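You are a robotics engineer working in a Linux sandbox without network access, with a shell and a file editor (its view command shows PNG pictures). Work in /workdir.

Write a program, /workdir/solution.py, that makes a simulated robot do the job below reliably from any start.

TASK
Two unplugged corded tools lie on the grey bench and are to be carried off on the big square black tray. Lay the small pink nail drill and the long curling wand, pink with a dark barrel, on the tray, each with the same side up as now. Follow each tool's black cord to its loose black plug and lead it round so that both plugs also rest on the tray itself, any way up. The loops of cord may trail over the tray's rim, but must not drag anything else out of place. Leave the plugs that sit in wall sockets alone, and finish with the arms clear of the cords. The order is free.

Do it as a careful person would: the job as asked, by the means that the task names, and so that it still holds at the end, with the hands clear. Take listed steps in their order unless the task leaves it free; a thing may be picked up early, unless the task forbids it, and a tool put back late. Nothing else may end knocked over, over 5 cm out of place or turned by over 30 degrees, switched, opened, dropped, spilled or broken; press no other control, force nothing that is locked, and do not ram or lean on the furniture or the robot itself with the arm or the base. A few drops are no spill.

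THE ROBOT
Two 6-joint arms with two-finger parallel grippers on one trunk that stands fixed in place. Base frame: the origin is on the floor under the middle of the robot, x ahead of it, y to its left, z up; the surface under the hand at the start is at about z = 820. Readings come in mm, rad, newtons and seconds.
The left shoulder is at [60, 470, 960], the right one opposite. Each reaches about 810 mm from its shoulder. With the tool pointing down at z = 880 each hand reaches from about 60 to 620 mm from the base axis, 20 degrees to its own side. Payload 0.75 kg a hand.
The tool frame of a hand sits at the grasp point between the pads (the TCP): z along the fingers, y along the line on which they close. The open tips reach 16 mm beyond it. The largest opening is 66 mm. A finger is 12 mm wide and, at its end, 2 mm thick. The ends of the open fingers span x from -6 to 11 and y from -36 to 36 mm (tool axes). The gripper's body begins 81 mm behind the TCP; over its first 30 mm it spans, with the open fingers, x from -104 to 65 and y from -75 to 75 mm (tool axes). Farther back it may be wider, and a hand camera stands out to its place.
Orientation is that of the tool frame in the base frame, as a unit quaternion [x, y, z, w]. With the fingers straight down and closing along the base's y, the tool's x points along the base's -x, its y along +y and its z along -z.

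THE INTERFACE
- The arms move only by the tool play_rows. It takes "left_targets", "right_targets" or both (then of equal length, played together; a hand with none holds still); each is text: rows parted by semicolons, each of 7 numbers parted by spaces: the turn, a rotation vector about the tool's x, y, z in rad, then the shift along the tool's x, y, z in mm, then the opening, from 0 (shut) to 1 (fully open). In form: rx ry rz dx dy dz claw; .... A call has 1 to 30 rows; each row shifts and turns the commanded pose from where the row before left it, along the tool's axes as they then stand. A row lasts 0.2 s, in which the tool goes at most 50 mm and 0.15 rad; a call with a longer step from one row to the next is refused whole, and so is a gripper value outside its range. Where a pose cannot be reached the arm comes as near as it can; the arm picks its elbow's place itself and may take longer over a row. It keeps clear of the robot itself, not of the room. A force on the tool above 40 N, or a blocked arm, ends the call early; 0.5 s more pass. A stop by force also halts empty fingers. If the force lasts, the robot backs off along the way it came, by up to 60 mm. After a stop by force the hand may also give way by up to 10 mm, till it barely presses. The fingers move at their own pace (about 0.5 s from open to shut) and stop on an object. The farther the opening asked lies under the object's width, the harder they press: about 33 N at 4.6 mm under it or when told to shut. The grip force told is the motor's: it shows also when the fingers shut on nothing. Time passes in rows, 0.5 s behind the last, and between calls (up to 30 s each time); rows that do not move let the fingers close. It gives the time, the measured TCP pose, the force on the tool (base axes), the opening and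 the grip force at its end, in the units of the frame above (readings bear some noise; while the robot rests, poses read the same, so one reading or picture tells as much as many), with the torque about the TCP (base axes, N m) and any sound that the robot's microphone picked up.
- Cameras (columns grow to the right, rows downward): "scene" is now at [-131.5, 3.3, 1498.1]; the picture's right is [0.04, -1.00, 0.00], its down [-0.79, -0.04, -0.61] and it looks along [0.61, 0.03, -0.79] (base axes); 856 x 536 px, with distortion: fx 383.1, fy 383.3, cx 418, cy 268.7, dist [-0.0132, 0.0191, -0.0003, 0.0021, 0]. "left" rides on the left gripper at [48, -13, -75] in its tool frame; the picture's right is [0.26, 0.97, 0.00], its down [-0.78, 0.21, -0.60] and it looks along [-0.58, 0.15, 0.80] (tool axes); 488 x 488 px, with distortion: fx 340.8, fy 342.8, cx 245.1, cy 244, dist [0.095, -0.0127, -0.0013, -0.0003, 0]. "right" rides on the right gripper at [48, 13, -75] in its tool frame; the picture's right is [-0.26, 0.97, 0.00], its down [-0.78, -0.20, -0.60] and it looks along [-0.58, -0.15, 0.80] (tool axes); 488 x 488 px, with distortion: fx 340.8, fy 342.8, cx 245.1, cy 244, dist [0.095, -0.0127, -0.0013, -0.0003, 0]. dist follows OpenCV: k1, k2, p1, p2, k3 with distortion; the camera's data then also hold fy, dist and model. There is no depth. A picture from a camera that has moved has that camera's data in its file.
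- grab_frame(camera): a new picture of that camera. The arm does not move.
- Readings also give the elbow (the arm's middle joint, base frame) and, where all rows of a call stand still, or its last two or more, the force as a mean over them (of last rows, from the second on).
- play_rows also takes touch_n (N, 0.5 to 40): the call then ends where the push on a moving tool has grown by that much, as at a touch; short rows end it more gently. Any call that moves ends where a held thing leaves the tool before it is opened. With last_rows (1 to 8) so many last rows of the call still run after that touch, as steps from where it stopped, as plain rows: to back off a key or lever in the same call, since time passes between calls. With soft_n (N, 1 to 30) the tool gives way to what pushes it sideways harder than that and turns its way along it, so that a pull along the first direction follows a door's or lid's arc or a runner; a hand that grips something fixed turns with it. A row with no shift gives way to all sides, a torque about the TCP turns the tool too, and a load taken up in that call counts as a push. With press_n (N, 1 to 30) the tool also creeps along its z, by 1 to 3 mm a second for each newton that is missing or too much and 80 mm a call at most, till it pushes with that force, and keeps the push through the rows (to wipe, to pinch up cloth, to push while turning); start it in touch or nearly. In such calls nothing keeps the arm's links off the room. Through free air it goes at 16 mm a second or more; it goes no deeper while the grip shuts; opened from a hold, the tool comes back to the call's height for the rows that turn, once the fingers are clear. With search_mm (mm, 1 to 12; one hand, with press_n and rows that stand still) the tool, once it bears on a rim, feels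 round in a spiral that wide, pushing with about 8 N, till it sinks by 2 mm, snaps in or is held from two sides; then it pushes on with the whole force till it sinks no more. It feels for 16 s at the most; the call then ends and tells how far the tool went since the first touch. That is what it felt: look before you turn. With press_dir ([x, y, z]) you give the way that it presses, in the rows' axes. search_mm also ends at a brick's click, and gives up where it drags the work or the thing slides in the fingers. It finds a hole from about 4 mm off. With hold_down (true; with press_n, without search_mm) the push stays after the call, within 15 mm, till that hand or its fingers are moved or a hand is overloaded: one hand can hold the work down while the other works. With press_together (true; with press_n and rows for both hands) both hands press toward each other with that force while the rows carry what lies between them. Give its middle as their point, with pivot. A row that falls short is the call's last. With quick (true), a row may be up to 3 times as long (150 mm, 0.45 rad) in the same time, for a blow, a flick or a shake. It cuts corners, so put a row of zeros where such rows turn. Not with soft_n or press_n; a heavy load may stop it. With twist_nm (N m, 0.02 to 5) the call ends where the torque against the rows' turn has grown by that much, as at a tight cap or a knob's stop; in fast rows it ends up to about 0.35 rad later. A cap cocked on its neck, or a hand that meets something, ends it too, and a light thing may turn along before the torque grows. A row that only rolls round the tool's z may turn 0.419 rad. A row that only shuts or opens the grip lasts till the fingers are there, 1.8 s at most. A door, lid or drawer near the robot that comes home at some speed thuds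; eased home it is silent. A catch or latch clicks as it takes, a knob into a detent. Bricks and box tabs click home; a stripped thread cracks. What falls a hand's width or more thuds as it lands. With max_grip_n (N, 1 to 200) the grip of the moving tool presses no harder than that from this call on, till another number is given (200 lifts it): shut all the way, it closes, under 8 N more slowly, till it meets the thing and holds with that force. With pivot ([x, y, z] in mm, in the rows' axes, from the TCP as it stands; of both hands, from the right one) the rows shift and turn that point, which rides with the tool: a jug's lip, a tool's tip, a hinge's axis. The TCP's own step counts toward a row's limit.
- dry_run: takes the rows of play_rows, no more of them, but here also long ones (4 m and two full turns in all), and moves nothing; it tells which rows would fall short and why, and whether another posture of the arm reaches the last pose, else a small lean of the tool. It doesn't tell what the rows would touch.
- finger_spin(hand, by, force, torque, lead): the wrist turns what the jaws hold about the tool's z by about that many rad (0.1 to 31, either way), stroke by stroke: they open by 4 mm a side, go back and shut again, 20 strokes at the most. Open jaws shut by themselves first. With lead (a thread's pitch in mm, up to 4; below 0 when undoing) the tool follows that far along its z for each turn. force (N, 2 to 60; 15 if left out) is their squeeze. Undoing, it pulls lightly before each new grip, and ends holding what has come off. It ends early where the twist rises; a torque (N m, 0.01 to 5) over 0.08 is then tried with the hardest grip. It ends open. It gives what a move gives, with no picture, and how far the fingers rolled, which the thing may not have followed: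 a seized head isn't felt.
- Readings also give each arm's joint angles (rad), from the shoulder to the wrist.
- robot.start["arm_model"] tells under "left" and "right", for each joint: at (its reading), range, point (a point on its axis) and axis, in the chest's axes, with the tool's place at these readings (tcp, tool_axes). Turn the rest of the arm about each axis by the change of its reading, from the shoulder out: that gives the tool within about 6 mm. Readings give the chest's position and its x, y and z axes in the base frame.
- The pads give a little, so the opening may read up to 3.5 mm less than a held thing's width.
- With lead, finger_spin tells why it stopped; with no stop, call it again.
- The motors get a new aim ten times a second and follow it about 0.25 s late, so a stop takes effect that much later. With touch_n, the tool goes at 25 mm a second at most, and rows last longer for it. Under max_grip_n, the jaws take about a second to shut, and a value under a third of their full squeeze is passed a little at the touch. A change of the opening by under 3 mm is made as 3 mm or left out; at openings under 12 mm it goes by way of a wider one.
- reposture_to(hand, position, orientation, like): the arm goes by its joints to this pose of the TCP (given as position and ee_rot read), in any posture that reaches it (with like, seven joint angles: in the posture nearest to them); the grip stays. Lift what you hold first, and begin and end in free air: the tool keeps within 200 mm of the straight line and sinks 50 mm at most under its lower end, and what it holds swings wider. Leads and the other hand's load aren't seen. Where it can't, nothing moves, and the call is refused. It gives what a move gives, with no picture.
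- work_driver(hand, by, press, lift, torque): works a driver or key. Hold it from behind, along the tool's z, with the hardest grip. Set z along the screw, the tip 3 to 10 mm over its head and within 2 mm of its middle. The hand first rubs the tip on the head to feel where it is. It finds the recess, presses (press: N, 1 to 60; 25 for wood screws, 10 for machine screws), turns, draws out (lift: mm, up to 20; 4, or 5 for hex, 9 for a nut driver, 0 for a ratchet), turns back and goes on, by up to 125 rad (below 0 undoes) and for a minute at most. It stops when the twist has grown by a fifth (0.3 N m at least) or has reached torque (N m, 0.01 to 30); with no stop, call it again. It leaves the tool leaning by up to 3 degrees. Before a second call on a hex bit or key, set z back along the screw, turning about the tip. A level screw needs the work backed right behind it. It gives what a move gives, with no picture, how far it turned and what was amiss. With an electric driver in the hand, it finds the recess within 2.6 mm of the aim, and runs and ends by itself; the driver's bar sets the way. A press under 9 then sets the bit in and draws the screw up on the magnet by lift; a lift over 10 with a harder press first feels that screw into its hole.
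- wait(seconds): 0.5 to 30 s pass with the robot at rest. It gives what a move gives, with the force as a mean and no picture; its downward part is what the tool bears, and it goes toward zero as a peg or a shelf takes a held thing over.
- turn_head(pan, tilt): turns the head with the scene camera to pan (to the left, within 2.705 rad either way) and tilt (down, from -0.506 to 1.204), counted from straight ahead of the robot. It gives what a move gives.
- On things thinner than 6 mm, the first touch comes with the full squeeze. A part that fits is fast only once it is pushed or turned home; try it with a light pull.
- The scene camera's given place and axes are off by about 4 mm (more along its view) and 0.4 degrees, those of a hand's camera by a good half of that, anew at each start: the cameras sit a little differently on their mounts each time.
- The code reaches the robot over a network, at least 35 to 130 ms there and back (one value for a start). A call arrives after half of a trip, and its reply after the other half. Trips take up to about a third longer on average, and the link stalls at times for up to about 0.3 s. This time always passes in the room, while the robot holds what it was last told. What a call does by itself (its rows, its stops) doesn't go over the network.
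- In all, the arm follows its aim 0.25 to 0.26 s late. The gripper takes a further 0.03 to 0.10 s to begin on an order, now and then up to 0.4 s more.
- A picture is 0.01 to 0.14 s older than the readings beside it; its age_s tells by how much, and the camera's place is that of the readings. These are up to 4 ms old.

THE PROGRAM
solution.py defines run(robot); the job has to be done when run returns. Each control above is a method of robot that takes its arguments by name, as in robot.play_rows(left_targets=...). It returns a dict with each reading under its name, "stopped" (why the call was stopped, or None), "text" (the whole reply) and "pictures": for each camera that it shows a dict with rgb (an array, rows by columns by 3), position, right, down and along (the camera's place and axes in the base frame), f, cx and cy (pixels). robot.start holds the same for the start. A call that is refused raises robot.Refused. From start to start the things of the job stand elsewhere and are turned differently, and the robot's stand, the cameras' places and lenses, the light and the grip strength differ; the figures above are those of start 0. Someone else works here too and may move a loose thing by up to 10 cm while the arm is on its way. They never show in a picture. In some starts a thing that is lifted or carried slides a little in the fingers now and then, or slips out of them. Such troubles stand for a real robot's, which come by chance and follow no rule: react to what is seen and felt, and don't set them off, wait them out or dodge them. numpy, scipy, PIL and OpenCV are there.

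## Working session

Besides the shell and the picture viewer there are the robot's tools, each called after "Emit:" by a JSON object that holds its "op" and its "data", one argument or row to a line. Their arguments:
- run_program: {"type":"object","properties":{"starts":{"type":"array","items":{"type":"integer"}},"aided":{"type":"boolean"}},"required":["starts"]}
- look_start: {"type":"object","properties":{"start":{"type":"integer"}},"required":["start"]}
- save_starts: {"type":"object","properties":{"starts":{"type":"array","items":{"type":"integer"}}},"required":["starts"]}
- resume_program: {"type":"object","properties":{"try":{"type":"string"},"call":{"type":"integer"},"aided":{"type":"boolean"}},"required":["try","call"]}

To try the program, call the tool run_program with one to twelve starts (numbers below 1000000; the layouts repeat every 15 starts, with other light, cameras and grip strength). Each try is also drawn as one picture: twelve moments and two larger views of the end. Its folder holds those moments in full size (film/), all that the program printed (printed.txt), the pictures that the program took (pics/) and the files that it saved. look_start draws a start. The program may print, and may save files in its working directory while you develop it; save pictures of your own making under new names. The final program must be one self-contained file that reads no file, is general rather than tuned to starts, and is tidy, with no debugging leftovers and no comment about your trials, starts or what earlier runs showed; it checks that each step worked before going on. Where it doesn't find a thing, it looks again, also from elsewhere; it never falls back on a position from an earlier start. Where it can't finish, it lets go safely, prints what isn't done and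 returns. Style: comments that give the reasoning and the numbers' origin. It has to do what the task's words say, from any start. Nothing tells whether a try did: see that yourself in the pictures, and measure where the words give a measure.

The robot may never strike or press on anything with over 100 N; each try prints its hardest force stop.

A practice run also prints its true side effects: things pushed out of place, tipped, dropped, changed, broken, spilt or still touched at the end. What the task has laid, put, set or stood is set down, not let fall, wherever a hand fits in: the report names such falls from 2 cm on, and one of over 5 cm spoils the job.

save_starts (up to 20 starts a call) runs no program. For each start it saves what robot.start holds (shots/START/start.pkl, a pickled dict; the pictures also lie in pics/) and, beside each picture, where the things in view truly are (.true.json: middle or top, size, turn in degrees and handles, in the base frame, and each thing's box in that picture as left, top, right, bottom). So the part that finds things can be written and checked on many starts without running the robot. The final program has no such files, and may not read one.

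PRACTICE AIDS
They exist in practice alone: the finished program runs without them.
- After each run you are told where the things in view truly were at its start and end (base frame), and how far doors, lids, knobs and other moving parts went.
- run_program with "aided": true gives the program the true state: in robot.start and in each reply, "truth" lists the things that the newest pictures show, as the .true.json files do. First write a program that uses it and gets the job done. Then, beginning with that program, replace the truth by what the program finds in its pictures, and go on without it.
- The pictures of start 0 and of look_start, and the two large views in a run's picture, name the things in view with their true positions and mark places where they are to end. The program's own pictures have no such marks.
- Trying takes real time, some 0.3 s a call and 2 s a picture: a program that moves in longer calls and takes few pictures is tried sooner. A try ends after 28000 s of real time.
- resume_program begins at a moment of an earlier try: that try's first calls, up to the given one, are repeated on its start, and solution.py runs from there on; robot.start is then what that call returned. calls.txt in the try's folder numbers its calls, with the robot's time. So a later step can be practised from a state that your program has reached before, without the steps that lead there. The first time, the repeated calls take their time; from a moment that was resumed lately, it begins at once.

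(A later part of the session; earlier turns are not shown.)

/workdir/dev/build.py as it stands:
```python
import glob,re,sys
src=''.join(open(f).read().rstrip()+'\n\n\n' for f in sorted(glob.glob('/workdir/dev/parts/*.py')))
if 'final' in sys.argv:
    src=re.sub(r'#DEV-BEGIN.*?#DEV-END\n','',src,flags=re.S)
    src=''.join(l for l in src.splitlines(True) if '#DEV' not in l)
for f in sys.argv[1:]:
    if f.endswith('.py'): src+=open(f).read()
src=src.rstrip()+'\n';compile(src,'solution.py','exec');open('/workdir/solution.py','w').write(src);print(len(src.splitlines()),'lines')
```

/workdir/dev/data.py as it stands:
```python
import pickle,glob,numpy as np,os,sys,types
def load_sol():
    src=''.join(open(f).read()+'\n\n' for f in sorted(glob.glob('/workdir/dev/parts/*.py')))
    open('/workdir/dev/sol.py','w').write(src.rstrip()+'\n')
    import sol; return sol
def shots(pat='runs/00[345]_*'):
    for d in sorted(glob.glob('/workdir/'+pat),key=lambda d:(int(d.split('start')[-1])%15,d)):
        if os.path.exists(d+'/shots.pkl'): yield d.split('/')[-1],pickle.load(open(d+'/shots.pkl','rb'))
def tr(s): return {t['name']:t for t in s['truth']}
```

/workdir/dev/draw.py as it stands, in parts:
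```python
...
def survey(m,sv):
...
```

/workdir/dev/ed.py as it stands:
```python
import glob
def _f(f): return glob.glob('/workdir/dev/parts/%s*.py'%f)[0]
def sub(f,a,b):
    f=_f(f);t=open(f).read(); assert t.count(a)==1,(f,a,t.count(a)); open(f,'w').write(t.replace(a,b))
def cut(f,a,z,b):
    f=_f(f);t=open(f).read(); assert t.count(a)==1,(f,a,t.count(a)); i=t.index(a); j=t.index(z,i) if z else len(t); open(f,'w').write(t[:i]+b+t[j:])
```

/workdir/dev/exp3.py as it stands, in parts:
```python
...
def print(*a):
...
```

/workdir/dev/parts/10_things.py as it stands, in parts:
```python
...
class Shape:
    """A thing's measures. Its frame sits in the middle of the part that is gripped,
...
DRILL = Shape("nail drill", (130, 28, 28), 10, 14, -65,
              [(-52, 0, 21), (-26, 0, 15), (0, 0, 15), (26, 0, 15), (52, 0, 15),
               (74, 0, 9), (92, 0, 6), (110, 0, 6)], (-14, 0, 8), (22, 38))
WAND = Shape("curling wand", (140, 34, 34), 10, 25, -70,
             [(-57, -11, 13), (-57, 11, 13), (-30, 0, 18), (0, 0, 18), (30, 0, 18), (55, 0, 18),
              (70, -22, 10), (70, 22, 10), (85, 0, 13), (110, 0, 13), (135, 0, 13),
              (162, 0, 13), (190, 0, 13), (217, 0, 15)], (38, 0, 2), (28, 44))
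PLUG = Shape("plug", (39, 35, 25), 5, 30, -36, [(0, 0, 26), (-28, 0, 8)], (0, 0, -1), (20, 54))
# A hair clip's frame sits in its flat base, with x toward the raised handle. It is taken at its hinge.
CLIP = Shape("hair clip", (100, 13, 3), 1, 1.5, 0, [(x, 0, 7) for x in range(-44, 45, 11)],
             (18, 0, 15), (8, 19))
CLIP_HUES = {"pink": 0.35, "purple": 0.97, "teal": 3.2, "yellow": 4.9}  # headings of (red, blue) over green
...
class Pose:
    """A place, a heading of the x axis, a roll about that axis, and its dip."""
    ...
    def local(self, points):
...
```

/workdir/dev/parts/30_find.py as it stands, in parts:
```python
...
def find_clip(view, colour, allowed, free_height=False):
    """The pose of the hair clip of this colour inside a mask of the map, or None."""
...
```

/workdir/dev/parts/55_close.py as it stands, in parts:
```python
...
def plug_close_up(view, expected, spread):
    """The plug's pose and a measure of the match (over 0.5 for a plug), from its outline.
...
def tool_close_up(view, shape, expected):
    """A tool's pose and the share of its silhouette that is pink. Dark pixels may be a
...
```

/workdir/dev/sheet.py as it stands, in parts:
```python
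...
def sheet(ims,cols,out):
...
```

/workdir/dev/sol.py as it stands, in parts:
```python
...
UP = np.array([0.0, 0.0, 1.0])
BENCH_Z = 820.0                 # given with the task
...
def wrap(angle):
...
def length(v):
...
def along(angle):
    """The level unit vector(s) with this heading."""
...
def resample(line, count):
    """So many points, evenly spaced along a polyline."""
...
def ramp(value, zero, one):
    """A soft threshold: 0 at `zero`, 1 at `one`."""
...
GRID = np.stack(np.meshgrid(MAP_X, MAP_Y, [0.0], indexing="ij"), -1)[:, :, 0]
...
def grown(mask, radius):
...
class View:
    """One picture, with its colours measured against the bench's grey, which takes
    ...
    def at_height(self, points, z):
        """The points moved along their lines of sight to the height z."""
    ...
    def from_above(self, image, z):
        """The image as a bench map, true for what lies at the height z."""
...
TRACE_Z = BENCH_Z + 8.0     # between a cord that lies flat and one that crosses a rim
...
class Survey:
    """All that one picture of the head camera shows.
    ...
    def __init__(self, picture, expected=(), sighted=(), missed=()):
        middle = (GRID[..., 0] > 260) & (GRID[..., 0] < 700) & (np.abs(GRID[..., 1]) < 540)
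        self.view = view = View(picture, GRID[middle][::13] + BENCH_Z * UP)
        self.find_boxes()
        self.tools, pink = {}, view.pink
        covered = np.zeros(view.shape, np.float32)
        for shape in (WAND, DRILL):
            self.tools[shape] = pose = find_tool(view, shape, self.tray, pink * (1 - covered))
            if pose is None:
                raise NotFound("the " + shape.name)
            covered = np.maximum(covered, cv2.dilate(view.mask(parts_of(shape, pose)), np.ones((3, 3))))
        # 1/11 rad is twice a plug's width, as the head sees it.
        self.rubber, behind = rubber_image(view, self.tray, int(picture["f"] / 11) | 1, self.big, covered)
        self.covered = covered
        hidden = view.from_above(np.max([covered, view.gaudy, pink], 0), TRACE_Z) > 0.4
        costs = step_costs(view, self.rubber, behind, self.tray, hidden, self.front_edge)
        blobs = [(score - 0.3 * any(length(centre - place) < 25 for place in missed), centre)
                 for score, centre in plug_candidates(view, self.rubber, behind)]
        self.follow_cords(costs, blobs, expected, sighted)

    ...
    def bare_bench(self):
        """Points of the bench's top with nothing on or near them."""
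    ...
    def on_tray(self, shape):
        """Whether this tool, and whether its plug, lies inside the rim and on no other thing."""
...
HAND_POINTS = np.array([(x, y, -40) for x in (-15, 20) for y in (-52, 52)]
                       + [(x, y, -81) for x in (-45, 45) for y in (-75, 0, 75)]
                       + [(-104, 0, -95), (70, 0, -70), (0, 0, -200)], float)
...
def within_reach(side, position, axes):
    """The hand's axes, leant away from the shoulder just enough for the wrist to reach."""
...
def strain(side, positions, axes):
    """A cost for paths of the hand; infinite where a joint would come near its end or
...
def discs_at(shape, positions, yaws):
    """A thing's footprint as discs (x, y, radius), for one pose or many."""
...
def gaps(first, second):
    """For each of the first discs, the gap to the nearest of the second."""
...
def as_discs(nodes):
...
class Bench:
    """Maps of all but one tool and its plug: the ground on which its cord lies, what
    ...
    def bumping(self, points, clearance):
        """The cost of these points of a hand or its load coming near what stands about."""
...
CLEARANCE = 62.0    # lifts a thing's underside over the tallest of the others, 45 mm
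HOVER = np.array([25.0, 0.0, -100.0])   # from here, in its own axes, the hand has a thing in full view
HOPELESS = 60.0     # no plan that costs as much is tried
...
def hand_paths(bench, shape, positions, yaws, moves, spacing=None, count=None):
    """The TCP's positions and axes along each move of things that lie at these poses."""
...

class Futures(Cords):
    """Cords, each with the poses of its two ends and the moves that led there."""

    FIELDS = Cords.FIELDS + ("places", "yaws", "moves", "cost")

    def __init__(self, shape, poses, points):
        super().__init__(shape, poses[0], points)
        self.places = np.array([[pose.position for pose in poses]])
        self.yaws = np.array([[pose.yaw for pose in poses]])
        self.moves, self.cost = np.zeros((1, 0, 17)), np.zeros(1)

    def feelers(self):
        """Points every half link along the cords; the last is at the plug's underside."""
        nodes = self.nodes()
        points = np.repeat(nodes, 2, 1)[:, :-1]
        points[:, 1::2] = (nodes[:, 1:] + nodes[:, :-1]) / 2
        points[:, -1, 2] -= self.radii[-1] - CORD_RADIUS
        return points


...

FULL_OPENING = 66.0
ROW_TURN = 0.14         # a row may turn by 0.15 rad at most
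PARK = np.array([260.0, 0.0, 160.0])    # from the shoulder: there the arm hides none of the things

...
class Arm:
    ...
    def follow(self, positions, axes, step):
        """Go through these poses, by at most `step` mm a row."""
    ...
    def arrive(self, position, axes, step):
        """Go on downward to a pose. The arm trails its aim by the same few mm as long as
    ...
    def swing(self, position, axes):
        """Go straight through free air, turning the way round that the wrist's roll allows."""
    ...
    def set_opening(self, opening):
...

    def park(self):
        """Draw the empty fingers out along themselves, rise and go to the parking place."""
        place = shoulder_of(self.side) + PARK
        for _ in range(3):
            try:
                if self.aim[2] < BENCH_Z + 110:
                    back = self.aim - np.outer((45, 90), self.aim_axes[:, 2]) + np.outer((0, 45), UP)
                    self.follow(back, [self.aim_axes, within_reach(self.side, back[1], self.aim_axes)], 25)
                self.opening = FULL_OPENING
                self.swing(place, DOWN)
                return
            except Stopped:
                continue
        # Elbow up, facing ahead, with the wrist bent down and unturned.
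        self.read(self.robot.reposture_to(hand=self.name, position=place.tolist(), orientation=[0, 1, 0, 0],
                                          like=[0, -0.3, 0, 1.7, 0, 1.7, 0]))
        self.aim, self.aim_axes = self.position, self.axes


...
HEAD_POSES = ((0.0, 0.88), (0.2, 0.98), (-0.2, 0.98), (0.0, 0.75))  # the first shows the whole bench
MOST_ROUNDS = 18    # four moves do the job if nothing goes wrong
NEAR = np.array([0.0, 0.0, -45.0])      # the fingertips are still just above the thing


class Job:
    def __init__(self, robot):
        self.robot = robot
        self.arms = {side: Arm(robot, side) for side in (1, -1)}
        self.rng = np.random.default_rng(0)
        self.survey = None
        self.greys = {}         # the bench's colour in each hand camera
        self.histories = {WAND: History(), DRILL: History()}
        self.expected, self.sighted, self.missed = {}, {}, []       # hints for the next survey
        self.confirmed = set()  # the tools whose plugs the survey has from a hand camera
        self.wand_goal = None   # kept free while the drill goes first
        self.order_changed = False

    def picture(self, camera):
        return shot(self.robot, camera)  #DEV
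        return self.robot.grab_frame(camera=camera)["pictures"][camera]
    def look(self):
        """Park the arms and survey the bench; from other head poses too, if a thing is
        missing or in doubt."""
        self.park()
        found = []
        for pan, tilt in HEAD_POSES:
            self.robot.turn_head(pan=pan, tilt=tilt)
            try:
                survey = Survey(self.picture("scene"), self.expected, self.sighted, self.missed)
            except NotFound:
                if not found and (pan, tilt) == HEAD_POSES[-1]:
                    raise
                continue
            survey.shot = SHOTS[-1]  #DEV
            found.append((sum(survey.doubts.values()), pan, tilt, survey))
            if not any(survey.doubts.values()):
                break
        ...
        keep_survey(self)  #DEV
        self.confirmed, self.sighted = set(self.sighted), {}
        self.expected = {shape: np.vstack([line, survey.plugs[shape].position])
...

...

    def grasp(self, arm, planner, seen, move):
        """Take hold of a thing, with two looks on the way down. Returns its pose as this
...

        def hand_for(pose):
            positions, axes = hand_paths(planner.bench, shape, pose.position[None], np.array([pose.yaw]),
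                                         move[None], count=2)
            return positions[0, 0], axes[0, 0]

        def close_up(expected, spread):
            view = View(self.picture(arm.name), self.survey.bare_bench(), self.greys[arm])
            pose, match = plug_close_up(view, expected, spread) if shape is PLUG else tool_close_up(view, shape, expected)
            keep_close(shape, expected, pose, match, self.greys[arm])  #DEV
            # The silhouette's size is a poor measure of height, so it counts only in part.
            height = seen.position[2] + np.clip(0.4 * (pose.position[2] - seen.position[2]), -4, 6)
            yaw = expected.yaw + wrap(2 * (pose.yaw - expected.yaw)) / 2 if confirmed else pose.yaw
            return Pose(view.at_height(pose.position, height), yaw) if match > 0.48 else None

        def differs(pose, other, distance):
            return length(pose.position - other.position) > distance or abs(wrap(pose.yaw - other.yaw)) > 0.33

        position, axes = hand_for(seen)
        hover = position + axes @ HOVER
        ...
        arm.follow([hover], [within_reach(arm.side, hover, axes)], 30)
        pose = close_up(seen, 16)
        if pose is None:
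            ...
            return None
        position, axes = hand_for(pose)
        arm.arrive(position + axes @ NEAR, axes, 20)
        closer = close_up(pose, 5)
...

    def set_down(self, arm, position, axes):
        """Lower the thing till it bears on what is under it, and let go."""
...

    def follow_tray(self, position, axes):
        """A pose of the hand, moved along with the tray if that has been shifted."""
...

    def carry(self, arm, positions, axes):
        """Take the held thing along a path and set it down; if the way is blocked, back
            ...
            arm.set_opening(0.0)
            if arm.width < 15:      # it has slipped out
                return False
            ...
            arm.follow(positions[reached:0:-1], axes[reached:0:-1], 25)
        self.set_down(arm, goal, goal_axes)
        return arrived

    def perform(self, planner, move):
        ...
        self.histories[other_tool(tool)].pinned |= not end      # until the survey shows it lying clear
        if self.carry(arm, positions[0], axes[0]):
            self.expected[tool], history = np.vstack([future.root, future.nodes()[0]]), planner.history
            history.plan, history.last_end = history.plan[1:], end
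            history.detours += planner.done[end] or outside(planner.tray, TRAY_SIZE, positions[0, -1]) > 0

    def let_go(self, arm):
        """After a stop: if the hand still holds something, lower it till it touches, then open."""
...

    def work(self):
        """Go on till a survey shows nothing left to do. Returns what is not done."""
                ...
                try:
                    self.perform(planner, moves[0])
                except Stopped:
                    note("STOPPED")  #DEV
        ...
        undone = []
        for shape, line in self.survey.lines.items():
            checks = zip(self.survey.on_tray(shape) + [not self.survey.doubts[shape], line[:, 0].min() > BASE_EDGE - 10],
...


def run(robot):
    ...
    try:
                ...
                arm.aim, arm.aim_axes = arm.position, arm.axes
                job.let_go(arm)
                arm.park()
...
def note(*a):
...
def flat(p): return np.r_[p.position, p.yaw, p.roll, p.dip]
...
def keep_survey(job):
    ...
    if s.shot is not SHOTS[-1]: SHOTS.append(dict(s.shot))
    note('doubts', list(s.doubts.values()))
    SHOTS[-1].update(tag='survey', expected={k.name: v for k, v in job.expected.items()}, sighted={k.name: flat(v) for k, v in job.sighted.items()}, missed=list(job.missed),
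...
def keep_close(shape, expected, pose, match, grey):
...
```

View /workdir/view/a.png

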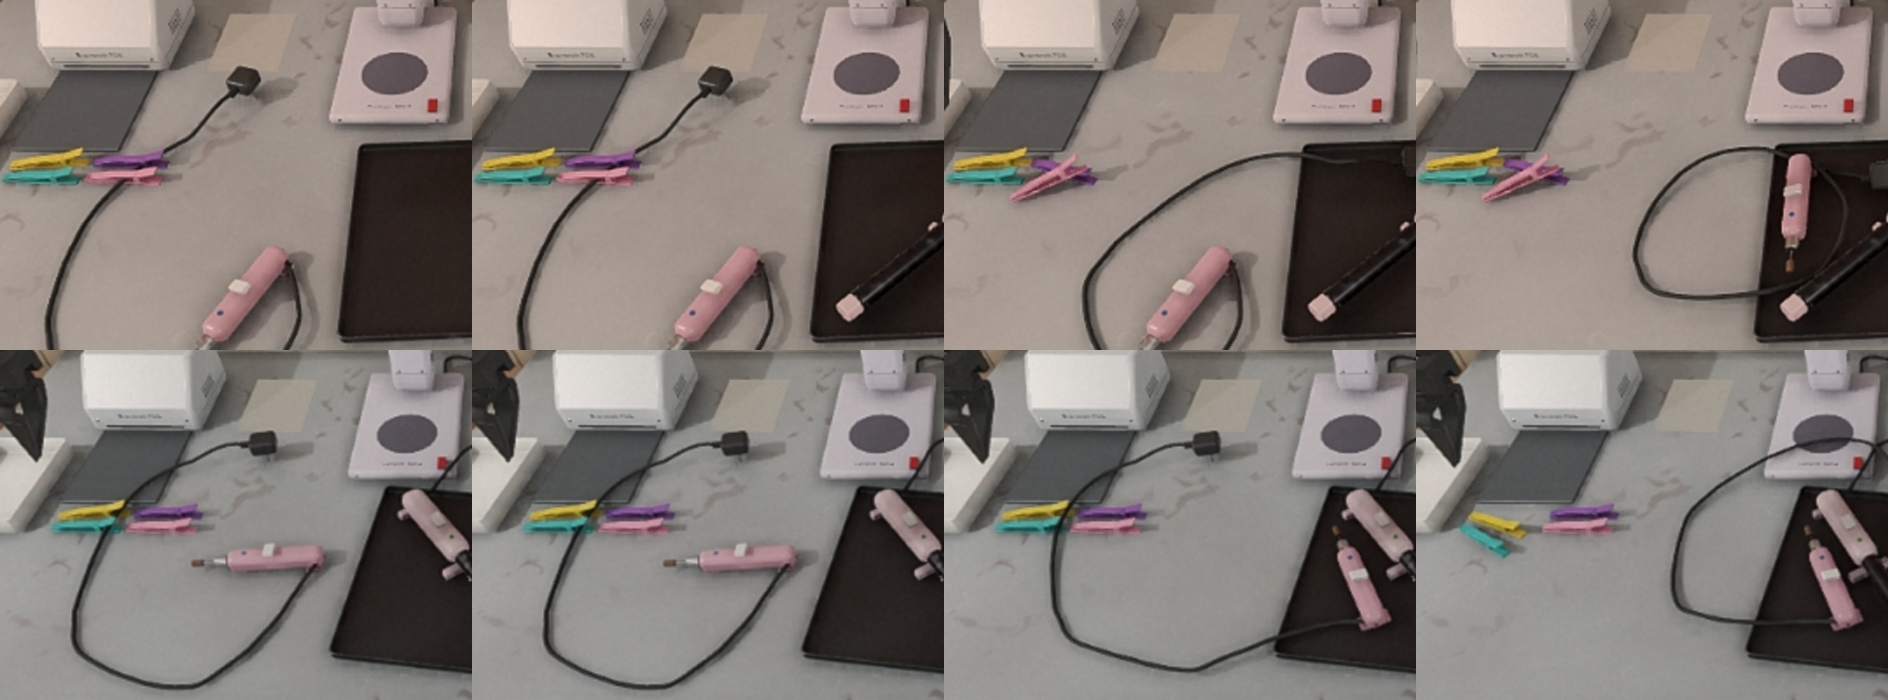

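```bash
cd /workdir/dev; python - <<'E'
from ed import *
sub('10','''# A hair clip's frame sits in its flat base, with x toward the raised handle. It is taken at its hinge.
CLIP = Shape("hair clip", (100, 13, 3), 1, 1.5, 0, [(x, 0, 7) for x in range(-44, 45, 11)],
             (18, 0, 15), (8, 19))''','''# A hair clip's frame sits in its flat base, with x toward the raised handle.
CLIP = Shape("hair clip", (100, 13, 3), 1, 1.5, 0, [(x, 0, 7) for x in range(-44, 45, 11)],
             (0, 0, 16), (8, 19))''')
sub('50','''        self.covered = covered
''','''        self.covered = covered
        free = middle.any(1, keepdims=True) & ~grown(view.from_above(covered, TRACE_Z) > 0.5, 14)
        self.clips = {colour: pose for colour in CLIP_HUES if (pose := find_clip(view, colour, free))}
''')
sub('80','''                    back = self.aim - np.outer((45, 90), self.aim_axes[:, 2]) + np.outer((0, 45), UP)
''','''                    # Rising, the hand runs true to its aim, so that is set to where it is.
                    back = (np.r_[self.position[:2], self.aim[2]]
                            - np.outer((12, 45, 90), self.aim_axes[:, 2]) + np.outer((0, 0, 45), UP))
''')
sub('80','''[self.aim_axes, within_reach(self.side, back[1], self.aim_axes)]''','''[self.aim_axes] * 2 + [within_reach(self.side, back[2], self.aim_axes)]''')
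open('parts/77_clips.py','w').write('''# ---------------------------------------------------------------- hair clips that a cord has moved

def is_astray(pose, home):
    """The task allows 50 mm and 30 degrees; the head camera may be off by a fifth of that."""
    return length(pose.position - home.position) > 40 or abs(wrap(pose.yaw - home.yaw)) > np.radians(24)


def way_home(bench, seen, home, others, rng):
    """Where along it to take a clip, and the move that brings it back to about where it
    lay, with room for the fingers beside the `others` (discs) at both ends."""
    count = 3000
    moves, holds = np.zeros((count, 17)), rng.uniform(-28, 24, count)
    goals = home.position + np.c_[rng.uniform(-15, 15, (count, 2)), np.zeros(count)]
    starts, yaws = seen.position + np.outer(holds, along(seen.yaw)), np.full(count, seen.yaw)
    m = moves.T
    m[SIDE], m[FLIP], m[PITCH] = np.sign(home.position[1]), rng.choice(2, count), rng.normal(0, 0.15, count)
    m[[GOAL_X, GOAL_Y]] = (goals + np.outer(holds, along(home.yaw)))[:, :2].T
    m[GOAL_YAW], m[LIFT:DESCENT + 1] = home.yaw, CLEARANCE
    positions, axes = hand_paths(bench, CLIP, starts, yaws, moves, count=8)
    fingers = np.hstack([positions[:, [0, -1]] + y * axes[:, [0, -1], :, 1] for y in (-15, 15)])
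    cost = (strain(moves[:, SIDE, None], positions, axes) + m[PITCH] ** 2
            + bench.bumping(positions[:, :, None] + HAND_POINTS @ axes.swapaxes(-1, -2), 10)
            + 2 * ramp(gaps(as_discs(fingers), others), 12, -10).sum(1) + ((holds - 10) / 50) ** 2
            + 3 * ramp(gaps(discs_at(CLIP, goals, m[GOAL_YAW]), others).min(1), 18, -10)
            + (length(goals - home.position) / 30) ** 2)
    best = cost.argmin()
    return (holds[best], moves[best]) if cost[best] < HOPELESS else (0.0, None)
''')
sub('90','''MOST_ROUNDS = 18    # four moves do the job if nothing goes wrong
''','''MOST_ROUNDS = 18    # four moves do the job if nothing goes wrong
MOST_CLIP_ROUNDS = 6
''')
sub('90','''        self.order_changed = False

''','''        self.order_changed = False
        self.clips, self.clip_homes = {}, {}    # the hair clips as last and as first seen

''')
sub('90','''        self.confirmed, self.sighted =''','''        self.clips, self.clip_homes = {**self.clips, **survey.clips}, {**survey.clips, **self.clip_homes}
        self.confirmed, self.sighted =''')
sub('90','''    def grasp(self, arm, planner, seen, move):''','''    def hand_view(self, arm):
        return View(self.picture(arm.name), self.survey.bare_bench(), self.greys[arm])

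    def grasp(self, arm, planner, seen, move):''')
cut('90','''        def hand_for(pose):''','''        def differs''','''        def hand_for(pose):
            return [path[0] for path in hand_path(planner.bench, shape, pose, move)]

        def close_up(expected, spread):
            view = self.hand_view(arm)
            pose, match = (plug_close_up(view, expected, spread) if shape is PLUG
                           else tool_close_up(view, shape, expected))
            keep_close(shape, expected, pose, match, self.greys[arm])  #DEV
            yaw = expected.yaw + wrap(2 * (pose.yaw - expected.yaw)) / 2 if confirmed else pose.yaw
            return Pose(levelled(view, pose, seen), yaw) if match > 0.48 else None

''')
cut('90','''        position, axes = hand_for(seen)''','''        pose = close_up(seen, 16)''','''        arm.hover(*hand_for(seen))
''')
cut('90','''        position, axes = hand_for(pose)
        arm.arrive(position + axes @ NEAR''','''    def set_down''','''        arm.draw_near(*hand_for(pose))
        closer = close_up(pose, 5)
        if closer is not None and not differs(closer, pose, 14):
            pose = closer
        return pose if arm.take(shape, *hand_for(pose)) else None

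''')
sub('90','''NEAR = np.array([0.0, 0.0, -45.0])      # the fingertips are still just above the thing
''','')
sub('80','''PARK =''','''NEAR = np.array([0.0, 0.0, -45.0])      # from a grasp: the fingertips are still just above the thing
PARK =''')
sub('80','''FULL_OPENING = 66.0
''','''FULL_OPENING = 66.0
EMPTY = 8.0             # fingers that shut further hold nothing, or only a cord
''')
sub('80','''    def park(self):''','''    def hover(self, position, axes):
        """Come down to where the camera sees the whole of a thing that is to be grasped so."""
        place = position + axes @ HOVER
        self.swing(place + 30 * UP, axes)
        self.follow([place], [within_reach(self.side, place, axes)], 30)

    def draw_near(self, position, axes):
        self.arrive(position + axes @ NEAR, axes, 20)

    def take(self, shape, position, axes):
        """Go on to the grasp and shut the fingers; they open again unless they read the thing's width."""
        opening = self.opening
        self.arrive(position, axes, 15)
        self.set_opening(0.0)
        sound = shape.widths[0] < self.width < shape.widths[1]
        if not sound:
            self.set_opening(opening)
        return sound

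    def set_down(self, position, axes):
        """Lower the thing till it bears on what is under it, and let go."""
        self.arrive(position - 3 * UP, axes, 10)
        self.set_opening(self.width + 16)   # no wider, for the neighbours' sake

    def let_go(self):
        """After a stop: if the hand still holds something, lower it till it touches, then open."""
        if self.opening > 0:
            return
        if self.width > EMPTY and self.aim[2] > BENCH_Z + 30:
            with contextlib.suppress(Stopped):
                self.follow([np.r_[self.aim[:2], BENCH_Z + 20]], [self.aim_axes], 8)
        with contextlib.suppress(Stopped):
            self.set_opening(self.width + 16)

    def park(self):''')
cut('90','''    def set_down''','''    def follow_tray''','')
sub('90','self.set_down(arm, goal, goal_axes)','arm.set_down(goal, goal_axes)')
sub('90','if arm.width < 15:      #','if arm.width < EMPTY:   #')
sub('90','''        positions, axes = hand_paths(planner.bench, shape, pose.position[None], np.array([pose.yaw]),
                                     move[None], spacing=15)
''','''        positions, axes = hand_path(planner.bench, shape, pose, move)
''')
sub('90','self.carry(arm, positions[0], axes[0])','self.carry(arm, positions, axes)')
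sub('90','positions[0, -1]) > 0','positions[-1]) > 0')
cut('90','''    def let_go''','''    def work''','''    def clip_close_up(self, arm, colour, expected):
        view = self.hand_view(arm)
        pose = find_clip(view, colour, length(GRID - expected.position * (1, 1, 0)) < 90, free_height=True)
        note("clip close", pose and flat(pose) - flat(expected))  #DEV
        return pose and Pose(levelled(view, pose, self.clips[colour]), pose.yaw)

    def put_back(self, colour):
        """Bring a hair clip back to its place. If a cord runs through it, only free it of that."""
        seen, bench = self.clips[colour], Bench(self.survey, DRILL)
        cords = as_discs(np.vstack([resample(line, 120) for line in self.survey.lines.values()]))
        caught = gaps(discs_at(CLIP, seen.position, seen.yaw), cords).min() < -3
        others = [discs_at(CLIP, pose.position, pose.yaw) for pose in self.clips.values() if pose is not seen]
        hold, move = way_home(bench, seen, self.clip_homes[colour], np.vstack(others + [cords]), self.rng)
        note("CLIP", colour, flat(seen), caught, hold, move)  #DEV
        if move is None:
            return
        # On the handle, the fingertips press the clip wide open at 9 mm above the bench.
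        arm, spot = self.arms[move[SIDE]], (34, 0, 7) if caught else (hold, 0, 0)

        def path_from(pose):
            return hand_path(bench, CLIP, Pose(pose.place(spot), pose.yaw), move)

        pose = seen
        for approach in (arm.hover, arm.draw_near):
            approach(*[path[0] for path in path_from(pose)])
            pose = self.clip_close_up(arm, colour, pose)
            if pose is None or is_astray(pose, seen):
                return
        positions, axes = path_from(pose)
        arm.set_opening(5.0 if caught else 28.0)
        if caught:
            arm.arrive(positions[0], axes[0], 6)
            arm.follow([arm.aim + 80 * along(pose.yaw)], [axes[0]], 7)      # its jaws are 72 mm long
        elif arm.take(CLIP, positions[0], axes[0]):
            self.carry(arm, positions, axes)

    def attempt(self, action, *arguments):
        """One round: act, end safely if the arm is stopped, and see what has come of it."""
        try:
            action(*arguments)
        except Stopped:
            note("STOPPED")  #DEV
            for arm in self.arms.values():
                arm.let_go()
        self.look()

    def stray_clips(self):
        return [colour for colour, pose in self.survey.clips.items() if is_astray(pose, self.clip_homes[colour])]

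''')
cut('90','''                try:
                    self.perform''','''        for shape, line in self.survey.lines.items():''','''                self.attempt(self.perform, planner, moves[0])
            elif all(self.survey.on_tray(WAND) + self.survey.on_tray(DRILL)):
                break
        for count in range(MOST_CLIP_ROUNDS):
            if strays := self.stray_clips():
                self.attempt(self.put_back, strays[count % len(strays)])
        undone = ["the %s hair clip is out of place" % colour for colour in self.stray_clips()]
''')
sub('90','job.let_go(arm)','arm.let_go()')
sub('75','''class Futures(Cords):''','''def hand_path(bench, shape, pose, move):
    """Like hand_paths(), for one move, in steps that the arm can follow."""
    positions, axes = hand_paths(bench, shape, pose.position[None], np.array([pose.yaw]), move[None], spacing=15)
    return positions[0], axes[0]


class Futures(Cords):''')
open('parts/55_close.py','a').write('''

def levelled(view, pose, seen):
    """A fitted place, brought nearer to the height at which the thing was `seen` to lie:
    the silhouette's size is a poor measure of that."""
    height = seen.position[2] + np.clip(0.4 * (pose.position[2] - seen.position[2]), -4, 6)
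    return view.at_height(pose.position, height)
''')
sub('99',"note('doubts', list(s.doubts.values()))","note('doubts', list(s.doubts.values()), [(c[:2], *np.round(flat(p)[[0, 1, 3]] * (1, 1, 57.3)).astype(int).tolist()) for c, p in s.clips.items()])")
E
python build.py; python -V
```

```text
2043 lines
Python 3.13.15
```

Emit:
{"op": "resume_program", "data": {
  "try": "012_start49",
  "call": 3,
  "aided": true
}}

```text
start 49: the program crashed; ended at 251 s after 77 calls; force stops 0; side effects: bench clip tipped; picture: runs/020_start49/film.png
truly, at the start (base frame, mm): nail drill middle [444.0, 230.0, 834.0], turned -18.0 degrees; serving tray middle [418.0, -17.0, 827.0], turned 171.0 degrees; curling wand middle [566.0, -336.0, 841.0], turned 88.0 degrees; curling wand plug middle [355.0, -335.0, 841.0], turned -47.0 degrees; nail drill plug middle [611.0, 242.0, 841.0], turned -133.0 degrees; nail drill switch middle [441.0, 230.0, 851.0], turned to -12.0 degrees (shut -12.0, open 12.0); curling wand cord middle [331.0, -199.0, 838.0]; nail drill bit middle [537.0, 199.0, 834.0], turned to -0.0 degrees (shut 0.0, open 360.0); curling wand switch middle [497.0, -334.0, 865.0], turned to -12.0 degrees (shut -12.0, open 12.0); colour mixer paddle middle [712.0, 105.0, 1083.0], turned to 0.0 degrees (shut 0.0, open 360.0); colour mixer switch middle [654.0, 43.0, 841.0], turned to -12.0 degrees (shut -12.0, open 12.0); nail drill cord middle [475.0, 440.0, 827.0]; sectioning clip lever middle [530.0, 445.0, 832.0], turned to -0.0 degrees (shut 0.0, open 30.0); sectioning clip middle [530.0, 445.0, 821.0], turned -93.0 degrees; sectioning clip lever middle [558.0, 445.0, 832.0], turned to -0.0 degrees (shut 0.0, open 30.0); sectioning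 clip middle [558.0, 445.0, 821.0], turned -91.0 degrees
truly, at the end (base frame, mm): nail drill middle [466.0, 51.0, 839.0], turned -37.0 degrees; serving tray middle [418.0, -17.0, 827.0], turned 172.0 degrees; curling wand middle [426.0, -11.0, 845.0], turned -143.0 degrees; curling wand plug middle [322.0, -80.0, 846.0], turned 128.0 degrees; nail drill plug middle [339.0, 10.0, 845.0], turned 179.0 degrees; sectioning clip middle [491.0, 377.0, 826.0], turned -38.0 degrees; sectioning clip lever middle [498.0, 384.0, 826.0], turned to -0.0 degrees (shut 0.0, open 30.0); sectioning clip lever middle [531.0, 442.0, 832.0], turned to -0.0 degrees (shut 0.0, open 30.0); colour scale tare button middle [554.0, -530.0, 839.0], slid to -0.0 (shut 0.0, open 2.0); sectioning clip middle [531.0, 443.0, 821.0], turned -93.0 degrees; sectioning clip lever middle [558.0, 445.0, 832.0], turned to -0.0 degrees (shut 0.0, open 30.0); sectioning clip lever middle [558.0, 554.0, 832.0], turned to -0.0 degrees (shut 0.0, open 30.0); sectioning clip middle [558.0, 445.0, 821.0], turned -91.0 degrees; sectioning clip middle [557.0, 554.0, 821.0], turned -86.0 degrees; nail drill cord middle [438.0, 217.0, 834.0]; curling wand cord middle [369.0, -183.0, 835.0]
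truly, parts that move: nail drill switch turns from -12 (shut) to 12 (open) degrees: -12 at the start, -12 to -12 on the way, -12 at the end; nail drill bit turns from 0 (shut) to 360 (open) degrees: -0 at the start, -0 to -0 on the way, 0 at the end; curling wand switch turns from -12 (shut) to 12 (open) degrees: -12 at the start, -12 to -12 on the way, -12 at the end; colour mixer paddle turns from 0 (shut) to 360 (open) degrees: 0 at the start, 0 to 0 on the way, 0 at the end; colour mixer switch turns from -12 (shut) to 12 (open) degrees: -12 at the start, -12 to -12 on the way, -12 at the end; sectioning clip lever turns from 0 (shut) to 30 (open) degrees: -0 at the start, -0 to -0 on the way, -0 at the end; sectioning clip lever turns from 0 (shut) to 30 (open) degrees: -0 at the start, -0 to -0 on the way, -0 at the end; sectioning clip lever turns from 0 (shut) to 30 (open) degrees: -0 at the start, -0 to -0 on the way, -0 at the end
Traceback (most recent call last):
  File "solution.py", line 1999, in run
    undone = job.work()
  File "solution.py", line 1985, in work
    self.attempt(self.put_back, strays[count % len(strays)])
    ~~~~~~~~~~~~^^^^^^^^^^^^^^^^^^^^^^^^^^^^^^^^^^^^^^^^^^^^
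  File "solution.py", line 1964, in attempt
    action(*arguments)
    ~~~~~~^^^^^^^^^^^^
  File "solution.py", line 1937, in put_back
    hold, move = way_home(bench, seen, self.clip_homes[colour], np.vstack(others + [cords]), self.rng)
                 ~~~~~~~~^^^^^^^^^^^^^^^^^^^^^^^^^^^^^^^^^^^^^^^^^^^^^^^^^^^^^^^^^^^^^^^^^^^^^^^^^^^^^
  File "solution.py", line 1584, in way_home
    fingers = np.hstack([positions[:, [0, -1]] + y * axes[:, [0, -1], :, 1] for y in (-15, 15)])
                         ~~~~~~~~~~~~~~~~~~~~~~^~~~~~~~~~~~~~~~~~~~~~~~~~~~
ValueError: operands could not be broadcast together with shapes (3000,2,3) (2,3000,3)
```

```bash
cd /workdir/dev; python - <<'E'
from ed import *
sub('77',"np.hstack([positions[:, [0, -1]] + y * axes[:, [0, -1], :, 1] for y in (-15, 15)])","np.hstack([(positions + y * axes[..., 1])[:, [0, -1]] for y in (-15, 15)])")
E
cat > t30.py <<'E'
from rs import *
from multiprocessing import Pool
J=[(d,s) for f in sorted(glob.glob('/tmp/clip*.pkl')) for d,i,o,s in pickle.load(open(f,'rb')) if i==0 and int(d[9:])%15 in(0,4,5,8,11,13)]
def job(a):
    d,s=a;o=m.Survey(s['pic']);L=o.view.at_height(m.resample(o.lines[m.DRILL],900),826.5);out=d
    for c,p in o.clips.items():
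        q=p.local(L);k=np.argmin(abs(q[:,1])+(abs(q[:,0])-60).clip(0))
        if abs(q[k,0])<70 and abs(q[k,1])<15: out+=' %s x%d y%d'%(c,*q[k,:2])
    return out
print('\n'.join(Pool(2).map(job,J)))
E
python t30.py
sed -i 's/for yaw, pitch, d in .*/for yaw, pitch, d in ((0, -0.55, 70), (2.7, 0, 40)):/' x2.py; python build.py x2.py
```

```text
003_start0 pink x-26 y0 purple x6 y-3
004_start0 pink x-26 y0 purple x7 y-3
008_start0 pink x-31 y0 purple x30 y-2
009_start15 pink x-24 y0 purple x36 y-4
004_start4 teal x3 y0 yellow x17 y0
005_start19 teal x4 y0 yellow x12 y0
008_start4 teal x4 y0 yellow x17 y0
012_start49 teal x1 y0 yellow x14 y0
005_start5 pink x-52 y-7 teal x56 y-3
008_start5 pink x-59 y-7 teal x39 y0
016_start110 pink x-59 y-11 teal x34 y-5
004_start8 teal x-28 y0 yellow x-11 y0
010_start38 teal x-32 y0 yellow x-12 y0
012_start53 teal x-33 y0 yellow x-14 y0
005_start11 teal x35 y0 yellow x39 y0
009_start26 teal x32 y0 yellow x40 y0
005_start13 pink x11 y0 purple x33 y0
009_start28 pink x10 y0 purple x31 y0
2062 lines
```

Emit:
{"op": "run_program", "data": {
  "starts": [0,8,11,13],
  "aided": true
}}

```text
start 0: the program ran to its end; ended at 24 s after 15 calls; force stops 0; side effects: none; picture: runs/021_start0/film.png
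truly, at the start (base frame, mm): nail drill middle [411.0, 229.0, 834.0], turned 179.0 degrees; serving tray middle [397.0, -1.0, 827.0], turned -95.0 degrees; curling wand middle [479.0, -266.0, 841.0], turned -89.0 degrees; curling wand plug middle [330.0, -431.0, 841.0], turned -161.0 degrees; nail drill plug middle [457.0, 355.0, 843.0], turned 157.0 degrees; nail drill switch middle [415.0, 230.0, 851.0], turned to -12.0 degrees (shut -12.0, open 12.0); nail drill bit middle [314.0, 230.0, 834.0], turned to -0.0 degrees (shut 0.0, open 360.0); nail drill cord middle [334.0, 294.0, 834.0]; colour mixer paddle middle [662.0, 105.0, 1083.0], turned to 0.0 degrees (shut 0.0, open 360.0); colour mixer switch middle [604.0, 43.0, 841.0], turned to -12.0 degrees (shut -12.0, open 12.0); curling wand switch middle [548.0, -265.0, 865.0], turned to -12.0 degrees (shut -12.0, open 12.0); sectioning clip lever middle [480.0, 447.0, 832.0], turned to -0.0 degrees (shut 0.0, open 30.0); sectioning clip middle [480.0, 447.0, 821.0], turned -93.0 degrees; sectioning clip lever middle [508.0, 445.0, 832.0], turned to -0.0 degrees (shut 0.0, open 30.0); sectioning clip middle [508.0, 445.0, 821.0], turned -91.0 degrees; curling wand cord middle [546.0, -421.0, 839.0]
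truly, at the end (base frame, mm): nail drill middle [411.0, 229.0, 834.0], turned 179.0 degrees; serving tray middle [397.0, -1.0, 827.0], turned -95.0 degrees; curling wand middle [479.0, -266.0, 841.0], turned -89.0 degrees; curling wand plug middle [330.0, -431.0, 841.0], turned -161.0 degrees; nail drill plug middle [457.0, 355.0, 843.0], turned 157.0 degrees; sectioning clip lever middle [508.0, 445.0, 832.0], turned to -0.0 degrees (shut 0.0, open 30.0); sectioning clip lever middle [480.0, 447.0, 832.0], turned to -0.0 degrees (shut 0.0, open 30.0); sectioning clip middle [508.0, 445.0, 821.0], turned -91.0 degrees; sectioning clip middle [480.0, 447.0, 821.0], turned -93.0 degrees; sectioning clip lever middle [508.0, 555.0, 832.0], turned to -0.0 degrees (shut 0.0, open 30.0); sectioning clip lever middle [480.0, 555.0, 832.0], turned to -0.0 degrees (shut 0.0, open 30.0); sectioning clip middle [508.0, 555.0, 821.0], turned -85.0 degrees; sectioning clip middle [480.0, 555.0, 821.0], turned -92.0 degrees; nail drill cord middle [334.0, 294.0, 834.0]; nail drill switch middle [415.0, 230.0, 851.0], turned to -12.0 degrees (shut -12.0, open 12.0); clip tray middle [560.0, 710.0, 835.0], turned -90.0 degrees
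truly, parts that move: nail drill switch turns from -12 (shut) to 12 (open) degrees: -12 at the start, -12 to -12 on the way, -12 at the end; nail drill bit turns from 0 (shut) to 360 (open) degrees: -0 at the start, -0 to -0 on the way, -0 at the end; colour mixer paddle turns from 0 (shut) to 360 (open) degrees: 0 at the start, 0 to 0 on the way, 0 at the end; colour mixer switch turns from -12 (shut) to 12 (open) degrees: -12 at the start, -12 to -12 on the way, -12 at the end; curling wand switch turns from -12 (shut) to 12 (open) degrees: -12 at the start, -12 to -12 on the way, -12 at the end; sectioning clip lever turns from 0 (shut) to 30 (open) degrees: -0 at the start, -0 to -0 on the way, -0 at the end; sectioning clip lever turns from 0 (shut) to 30 (open) degrees: -0 at the start, -0 to -0 on the way, -0 at the end; sectioning clip lever turns from 0 (shut) to 30 (open) degrees: -0 at the start, -0 to -0 on the way, -0 at the end
[500. 464. 828.]

start 8: the program ran to its end; ended at 25 s after 15 calls; force stops 0; side effects: none; picture: runs/021_start8/film.png
truly, at the start (base frame, mm): nail drill middle [367.0, 238.0, 834.0], turned -11.0 degrees; serving tray middle [420.0, 0.0, 827.0], turned 0.0 degrees; curling wand middle [357.0, -197.0, 841.0], turned -91.0 degrees; curling wand plug middle [466.0, -303.0, 841.0], turned -171.0 degrees; nail drill plug middle [613.0, 338.0, 841.0], turned -135.0 degrees; curling wand switch middle [426.0, -199.0, 865.0], turned to -12.0 degrees (shut -12.0, open 12.0); nail drill switch middle [363.0, 238.0, 851.0], turned to -12.0 degrees (shut -12.0, open 12.0); nail drill bit middle [462.0, 219.0, 834.0], turned to 0.0 degrees (shut 0.0, open 360.0); colour mixer paddle middle [662.0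, 155.0, 1083.0], turned to 0.0 degrees (shut 0.0, open 360.0); colour mixer switch middle [604.0, 93.0, 841.0], turned to -12.0 degrees (shut -12.0, open 12.0); curling wand cord middle [636.0, -207.0, 828.0]; nail drill cord middle [410.0, 499.0, 831.0]; red tint pump middle [762.0, -85.0, 1023.0], slid to -0.0 (shut 0.0, open 14.0); sectioning clip lever middle [480.0, 495.0, 832.0], turned to -0.0 degrees (shut 0.0, open 30.0); sectioning clip middle [480.0, 495.0, 821.0], turned -93.0 degrees; sectioning clip lever middle [508.0, 495.0, 832.0], turned to -0.0 degrees (shut 0.0, open 30.0)
truly, at the end (base frame, mm): nail drill middle [367.0, 238.0, 834.0], turned -11.0 degrees; serving tray middle [420.0, 0.0, 827.0], turned 0.0 degrees; curling wand middle [357.0, -197.0, 841.0], turned -91.0 degrees; curling wand plug middle [466.0, -303.0, 841.0], turned -171.0 degrees; nail drill plug middle [613.0, 338.0, 841.0], turned -135.0 degrees; sectioning clip lever middle [508.0, 605.0, 832.0], turned to -0.0 degrees (shut 0.0, open 30.0); sectioning clip lever middle [480.0, 605.0, 832.0], turned to -0.0 degrees (shut 0.0, open 30.0); sectioning clip middle [508.0, 605.0, 821.0], turned -85.0 degrees; sectioning clip middle [480.0, 605.0, 821.0], turned -92.0 degrees; sectioning clip lever middle [508.0, 495.0, 832.0], turned to -0.0 degrees (shut 0.0, open 30.0); sectioning clip lever middle [480.0, 495.0, 832.0], turned to -0.0 degrees (shut 0.0, open 30.0); sectioning clip middle [508.0, 495.0, 821.0], turned -91.0 degrees; sectioning clip middle [480.0, 495.0, 821.0], turned -93.0 degrees; nail drill cord middle [410.0, 499.0, 831.0]; clip tray middle [560.0, 760.0, 835.0], turned -90.0 degrees; foil dispenser middle [696.0, 595.0, 875.0], turned -90.0 degrees
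truly, parts that move: curling wand switch turns from -12 (shut) to 12 (open) degrees: -12 at the start, -12 to -12 on the way, -12 at the end; nail drill switch turns from -12 (shut) to 12 (open) degrees: -12 at the start, -12 to -12 on the way, -12 at the end; nail drill bit turns from 0 (shut) to 360 (open) degrees: 0 at the start, 0 to 0 on the way, 0 at the end; colour mixer paddle turns from 0 (shut) to 360 (open) degrees: 0 at the start, 0 to 0 on the way, 0 at the end; colour mixer switch turns from -12 (shut) to 12 (open) degrees: -12 at the start, -12 to -12 on the way, -12 at the end; red tint pump slides from 0 (shut) to 14 (open) mm: -0 at the start, -0 to -0 on the way, -0 at the end; sectioning clip lever turns from 0 (shut) to 30 (open) degrees: -0 at the start, -0 to -0 on the way, -0 at the end; sectioning clip lever turns from 0 (shut) to 30 (open) degrees: -0 at the start, -0 to -0 on the way, -0 at the end
[516. 616. 828.]

start 11: the program ran to its end; ended at 24 s after 15 calls; force stops 0; side effects: none; picture: runs/021_start11/film.png
truly, at the start (base frame, mm): nail drill middle [416.0, 317.0, 834.0], turned 95.0 degrees; serving tray middle [398.0, 46.0, 827.0], turned 173.0 degrees; curling wand middle [527.0, -258.0, 841.0], turned -90.0 degrees; curling wand plug middle [434.0, -334.0, 841.0], turned -91.0 degrees; nail drill plug middle [638.0, 377.0, 841.0], turned -170.0 degrees; nail drill switch middle [417.0, 314.0, 851.0], turned to -12.0 degrees (shut -12.0, open 12.0); colour mixer paddle middle [662.0, 155.0, 1083.0], turned to 0.0 degrees (shut 0.0, open 360.0); nail drill bit middle [407.0, 415.0, 834.0], turned to 0.0 degrees (shut 0.0, open 360.0); colour mixer switch middle [604.0, 93.0, 841.0],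 turned to -12.0 degrees (shut -12.0, open 12.0); curling wand switch middle [596.0, -258.0, 865.0], turned to -12.0 degrees (shut -12.0, open 12.0); nail drill cord middle [395.0, 452.0, 828.0]
truly, at the end (base frame, mm): nail drill middle [416.0, 317.0, 834.0], turned 95.0 degrees; serving tray middle [398.0, 46.0, 827.0], turned 173.0 degrees; curling wand middle [527.0, -258.0, 841.0], turned -90.0 degrees; curling wand plug middle [434.0, -334.0, 841.0], turned -91.0 degrees; nail drill plug middle [638.0, 377.0, 841.0], turned -170.0 degrees; sectioning clip lever middle [480.0, 605.0, 832.0], turned to -0.0 degrees (shut 0.0, open 30.0); sectioning clip lever middle [508.0, 605.0, 832.0], turned to -0.0 degrees (shut 0.0, open 30.0); sectioning clip middle [480.0, 605.0, 821.0], turned -92.0 degrees; sectioning clip middle [508.0, 605.0, 821.0], turned -85.0 degrees; sectioning clip lever middle [480.0, 495.0, 832.0], turned to -0.0 degrees (shut 0.0, open 30.0); sectioning clip lever middle [508.0, 495.0, 832.0], turned to -0.0 degrees (shut 0.0, open 30.0); sectioning clip middle [480.0, 495.0, 821.0], turned -93.0 degrees; sectioning clip middle [508.0, 495.0, 821.0], turned -91.0 degrees; nail drill cord middle [395.0, 452.0, 828.0]; nail drill bit middle [407.0, 415.0, 834.0], turned to 0.0 degrees (shut 0.0, open 360.0); clip tray middle [560.0, 760.0, 835.0], turned -90.0 degrees
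truly, parts that move: nail drill switch turns from -12 (shut) to 12 (open) degrees: -12 at the start, -12 to -12 on the way, -12 at the end; colour mixer paddle turns from 0 (shut) to 360 (open) degrees: 0 at the start, 0 to 0 on the way, 0 at the end; nail drill bit turns from 0 (shut) to 360 (open) degrees: 0 at the start, 0 to 0 on the way, 0 at the end; colour mixer switch turns from -12 (shut) to 12 (open) degrees: -12 at the start, -12 to -12 on the way, -12 at the end; curling wand switch turns from -12 (shut) to 12 (open) degrees: -12 at the start, -12 to -12 on the way, -12 at the end; sectioning clip lever turns from 0 (shut) to 30 (open) degrees: -0 at the start, -0 to -0 on the way, -0 at the end; sectioning clip lever turns from 0 (shut) to 30 (open) degrees: -0 at the start, -0 to -0 on the way, -0 at the end; sectioning clip lever turns from 0 (shut) to 30 (open) degrees: -0 at the start, -0 to -0 on the way, -0 at the end
[488. 564. 828.]

start 13: the program ran to its end; ended at 24 s after 15 calls; force stops 0; side effects: none; picture: runs/021_start13/film.png
truly, at the start (base frame, mm): nail drill middle [290.0, 289.0, 834.0], turned 155.0 degrees; serving tray middle [395.0, 33.0, 827.0], turned 3.0 degrees; curling wand middle [395.0, -295.0, 841.0], turned -173.0 degrees; curling wand plug middle [284.0, -254.0, 839.0], turned 28.0 degrees; nail drill plug middle [646.0, 369.0, 841.0], turned -107.0 degrees; curling wand switch middle [403.0, -364.0, 865.0], turned to -12.0 degrees (shut -12.0, open 12.0); nail drill switch middle [293.0, 288.0, 851.0], turned to -12.0 degrees (shut -12.0, open 12.0); nail drill bit middle [202.0, 330.0, 834.0], turned to 0.0 degrees (shut 0.0, open 360.0); nail drill cord middle [332.0, 397.0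, 827.0]; colour mixer paddle middle [662.0, 155.0, 1083.0], turned to 0.0 degrees (shut 0.0, open 360.0); curling wand cord middle [244.0, -484.0, 817.0]; colour mixer switch middle [604.0, 93.0, 841.0], turned to -12.0 degrees (shut -12.0, open 12.0); colour scale tare button middle [504.0, -480.0, 839.0], slid to -0.0 (shut 0.0, open 2.0); colour scale middle [590.0, -425.0, 829.0], turned -90.0 degrees; red tint pump middle [762.0, -85.0, 1023.0], slid to -0.0 (shut 0.0, open 14.0)
truly, at the end (base frame, mm): nail drill middle [290.0, 289.0, 834.0], turned 155.0 degrees; serving tray middle [395.0, 33.0, 827.0], turned 3.0 degrees; curling wand middle [395.0, -295.0, 841.0], turned -173.0 degrees; curling wand plug middle [284.0, -254.0, 839.0], turned 28.0 degrees; nail drill plug middle [646.0, 369.0, 841.0], turned -107.0 degrees; sectioning clip lever middle [508.0, 496.0, 832.0], turned to -0.0 degrees (shut 0.0, open 30.0); sectioning clip lever middle [480.0, 495.0, 832.0], turned to -0.0 degrees (shut 0.0, open 30.0); sectioning clip middle [508.0, 496.0, 821.0], turned -91.0 degrees; sectioning clip middle [480.0, 496.0, 821.0], turned -93.0 degrees; sectioning clip lever middle [508.0, 605.0, 832.0], turned to -0.0 degrees (shut 0.0, open 30.0); sectioning clip lever middle [480.0, 605.0, 832.0], turned to -0.0 degrees (shut 0.0, open 30.0); sectioning clip middle [508.0, 605.0, 821.0], turned -85.0 degrees; sectioning clip middle [480.0, 605.0, 821.0], turned -92.0 degrees; nail drill cord middle [332.0, 397.0, 827.0]; nail drill switch middle [293.0, 288.0, 851.0], turned to -12.0 degrees (shut -12.0, open 12.0); curling wand switch middle [403.0, -364.0, 865.0], turned to -12.0 degrees (shut -12.0, open 12.0)
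truly, parts that move: curling wand switch turns from -12 (shut) to 12 (open) degrees: -12 at the start, -12 to -12 on the way, -12 at the end; nail drill switch turns from -12 (shut) to 12 (open) degrees: -12 at the start, -12 to -12 on the way, -12 at the end; nail drill bit turns from 0 (shut) to 360 (open) degrees: 0 at the start, 0 to 0 on the way, 0 at the end; colour mixer paddle turns from 0 (shut) to 360 (open) degrees: 0 at the start, 0 to 0 on the way, 0 at the end; colour mixer switch turns from -12 (shut) to 12 (open) degrees: -12 at the start, -12 to -12 on the way, -12 at the end; colour scale tare button slides from 0 (shut) to 2 (open) mm: -0 at the start, -0 to -0 on the way, -0 at the end; red tint pump slides from 0 (shut) to 14 (open) mm: -0 at the start, -0 to -0 on the way, -0 at the end; sectioning clip lever turns from 0 (shut) to 30 (open) degrees: -0 at the start, -0 to -0 on the way, -0 at the end
[500. 468. 828.]
```

```bash
cd /workdir/dev; python - <<'E'
from data import *
from sheet import sheet
import cv2
A=[[s['pic']['rgb'][:330,:470] for s in S if s['cam']=='left'][1:] for d,S in shots('runs/021_*')]
sheet([a[0] for a in A]+[a[-1] for a in A],4,'../view/a.png')
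E
python build.py
```

```text
2043 lines
```

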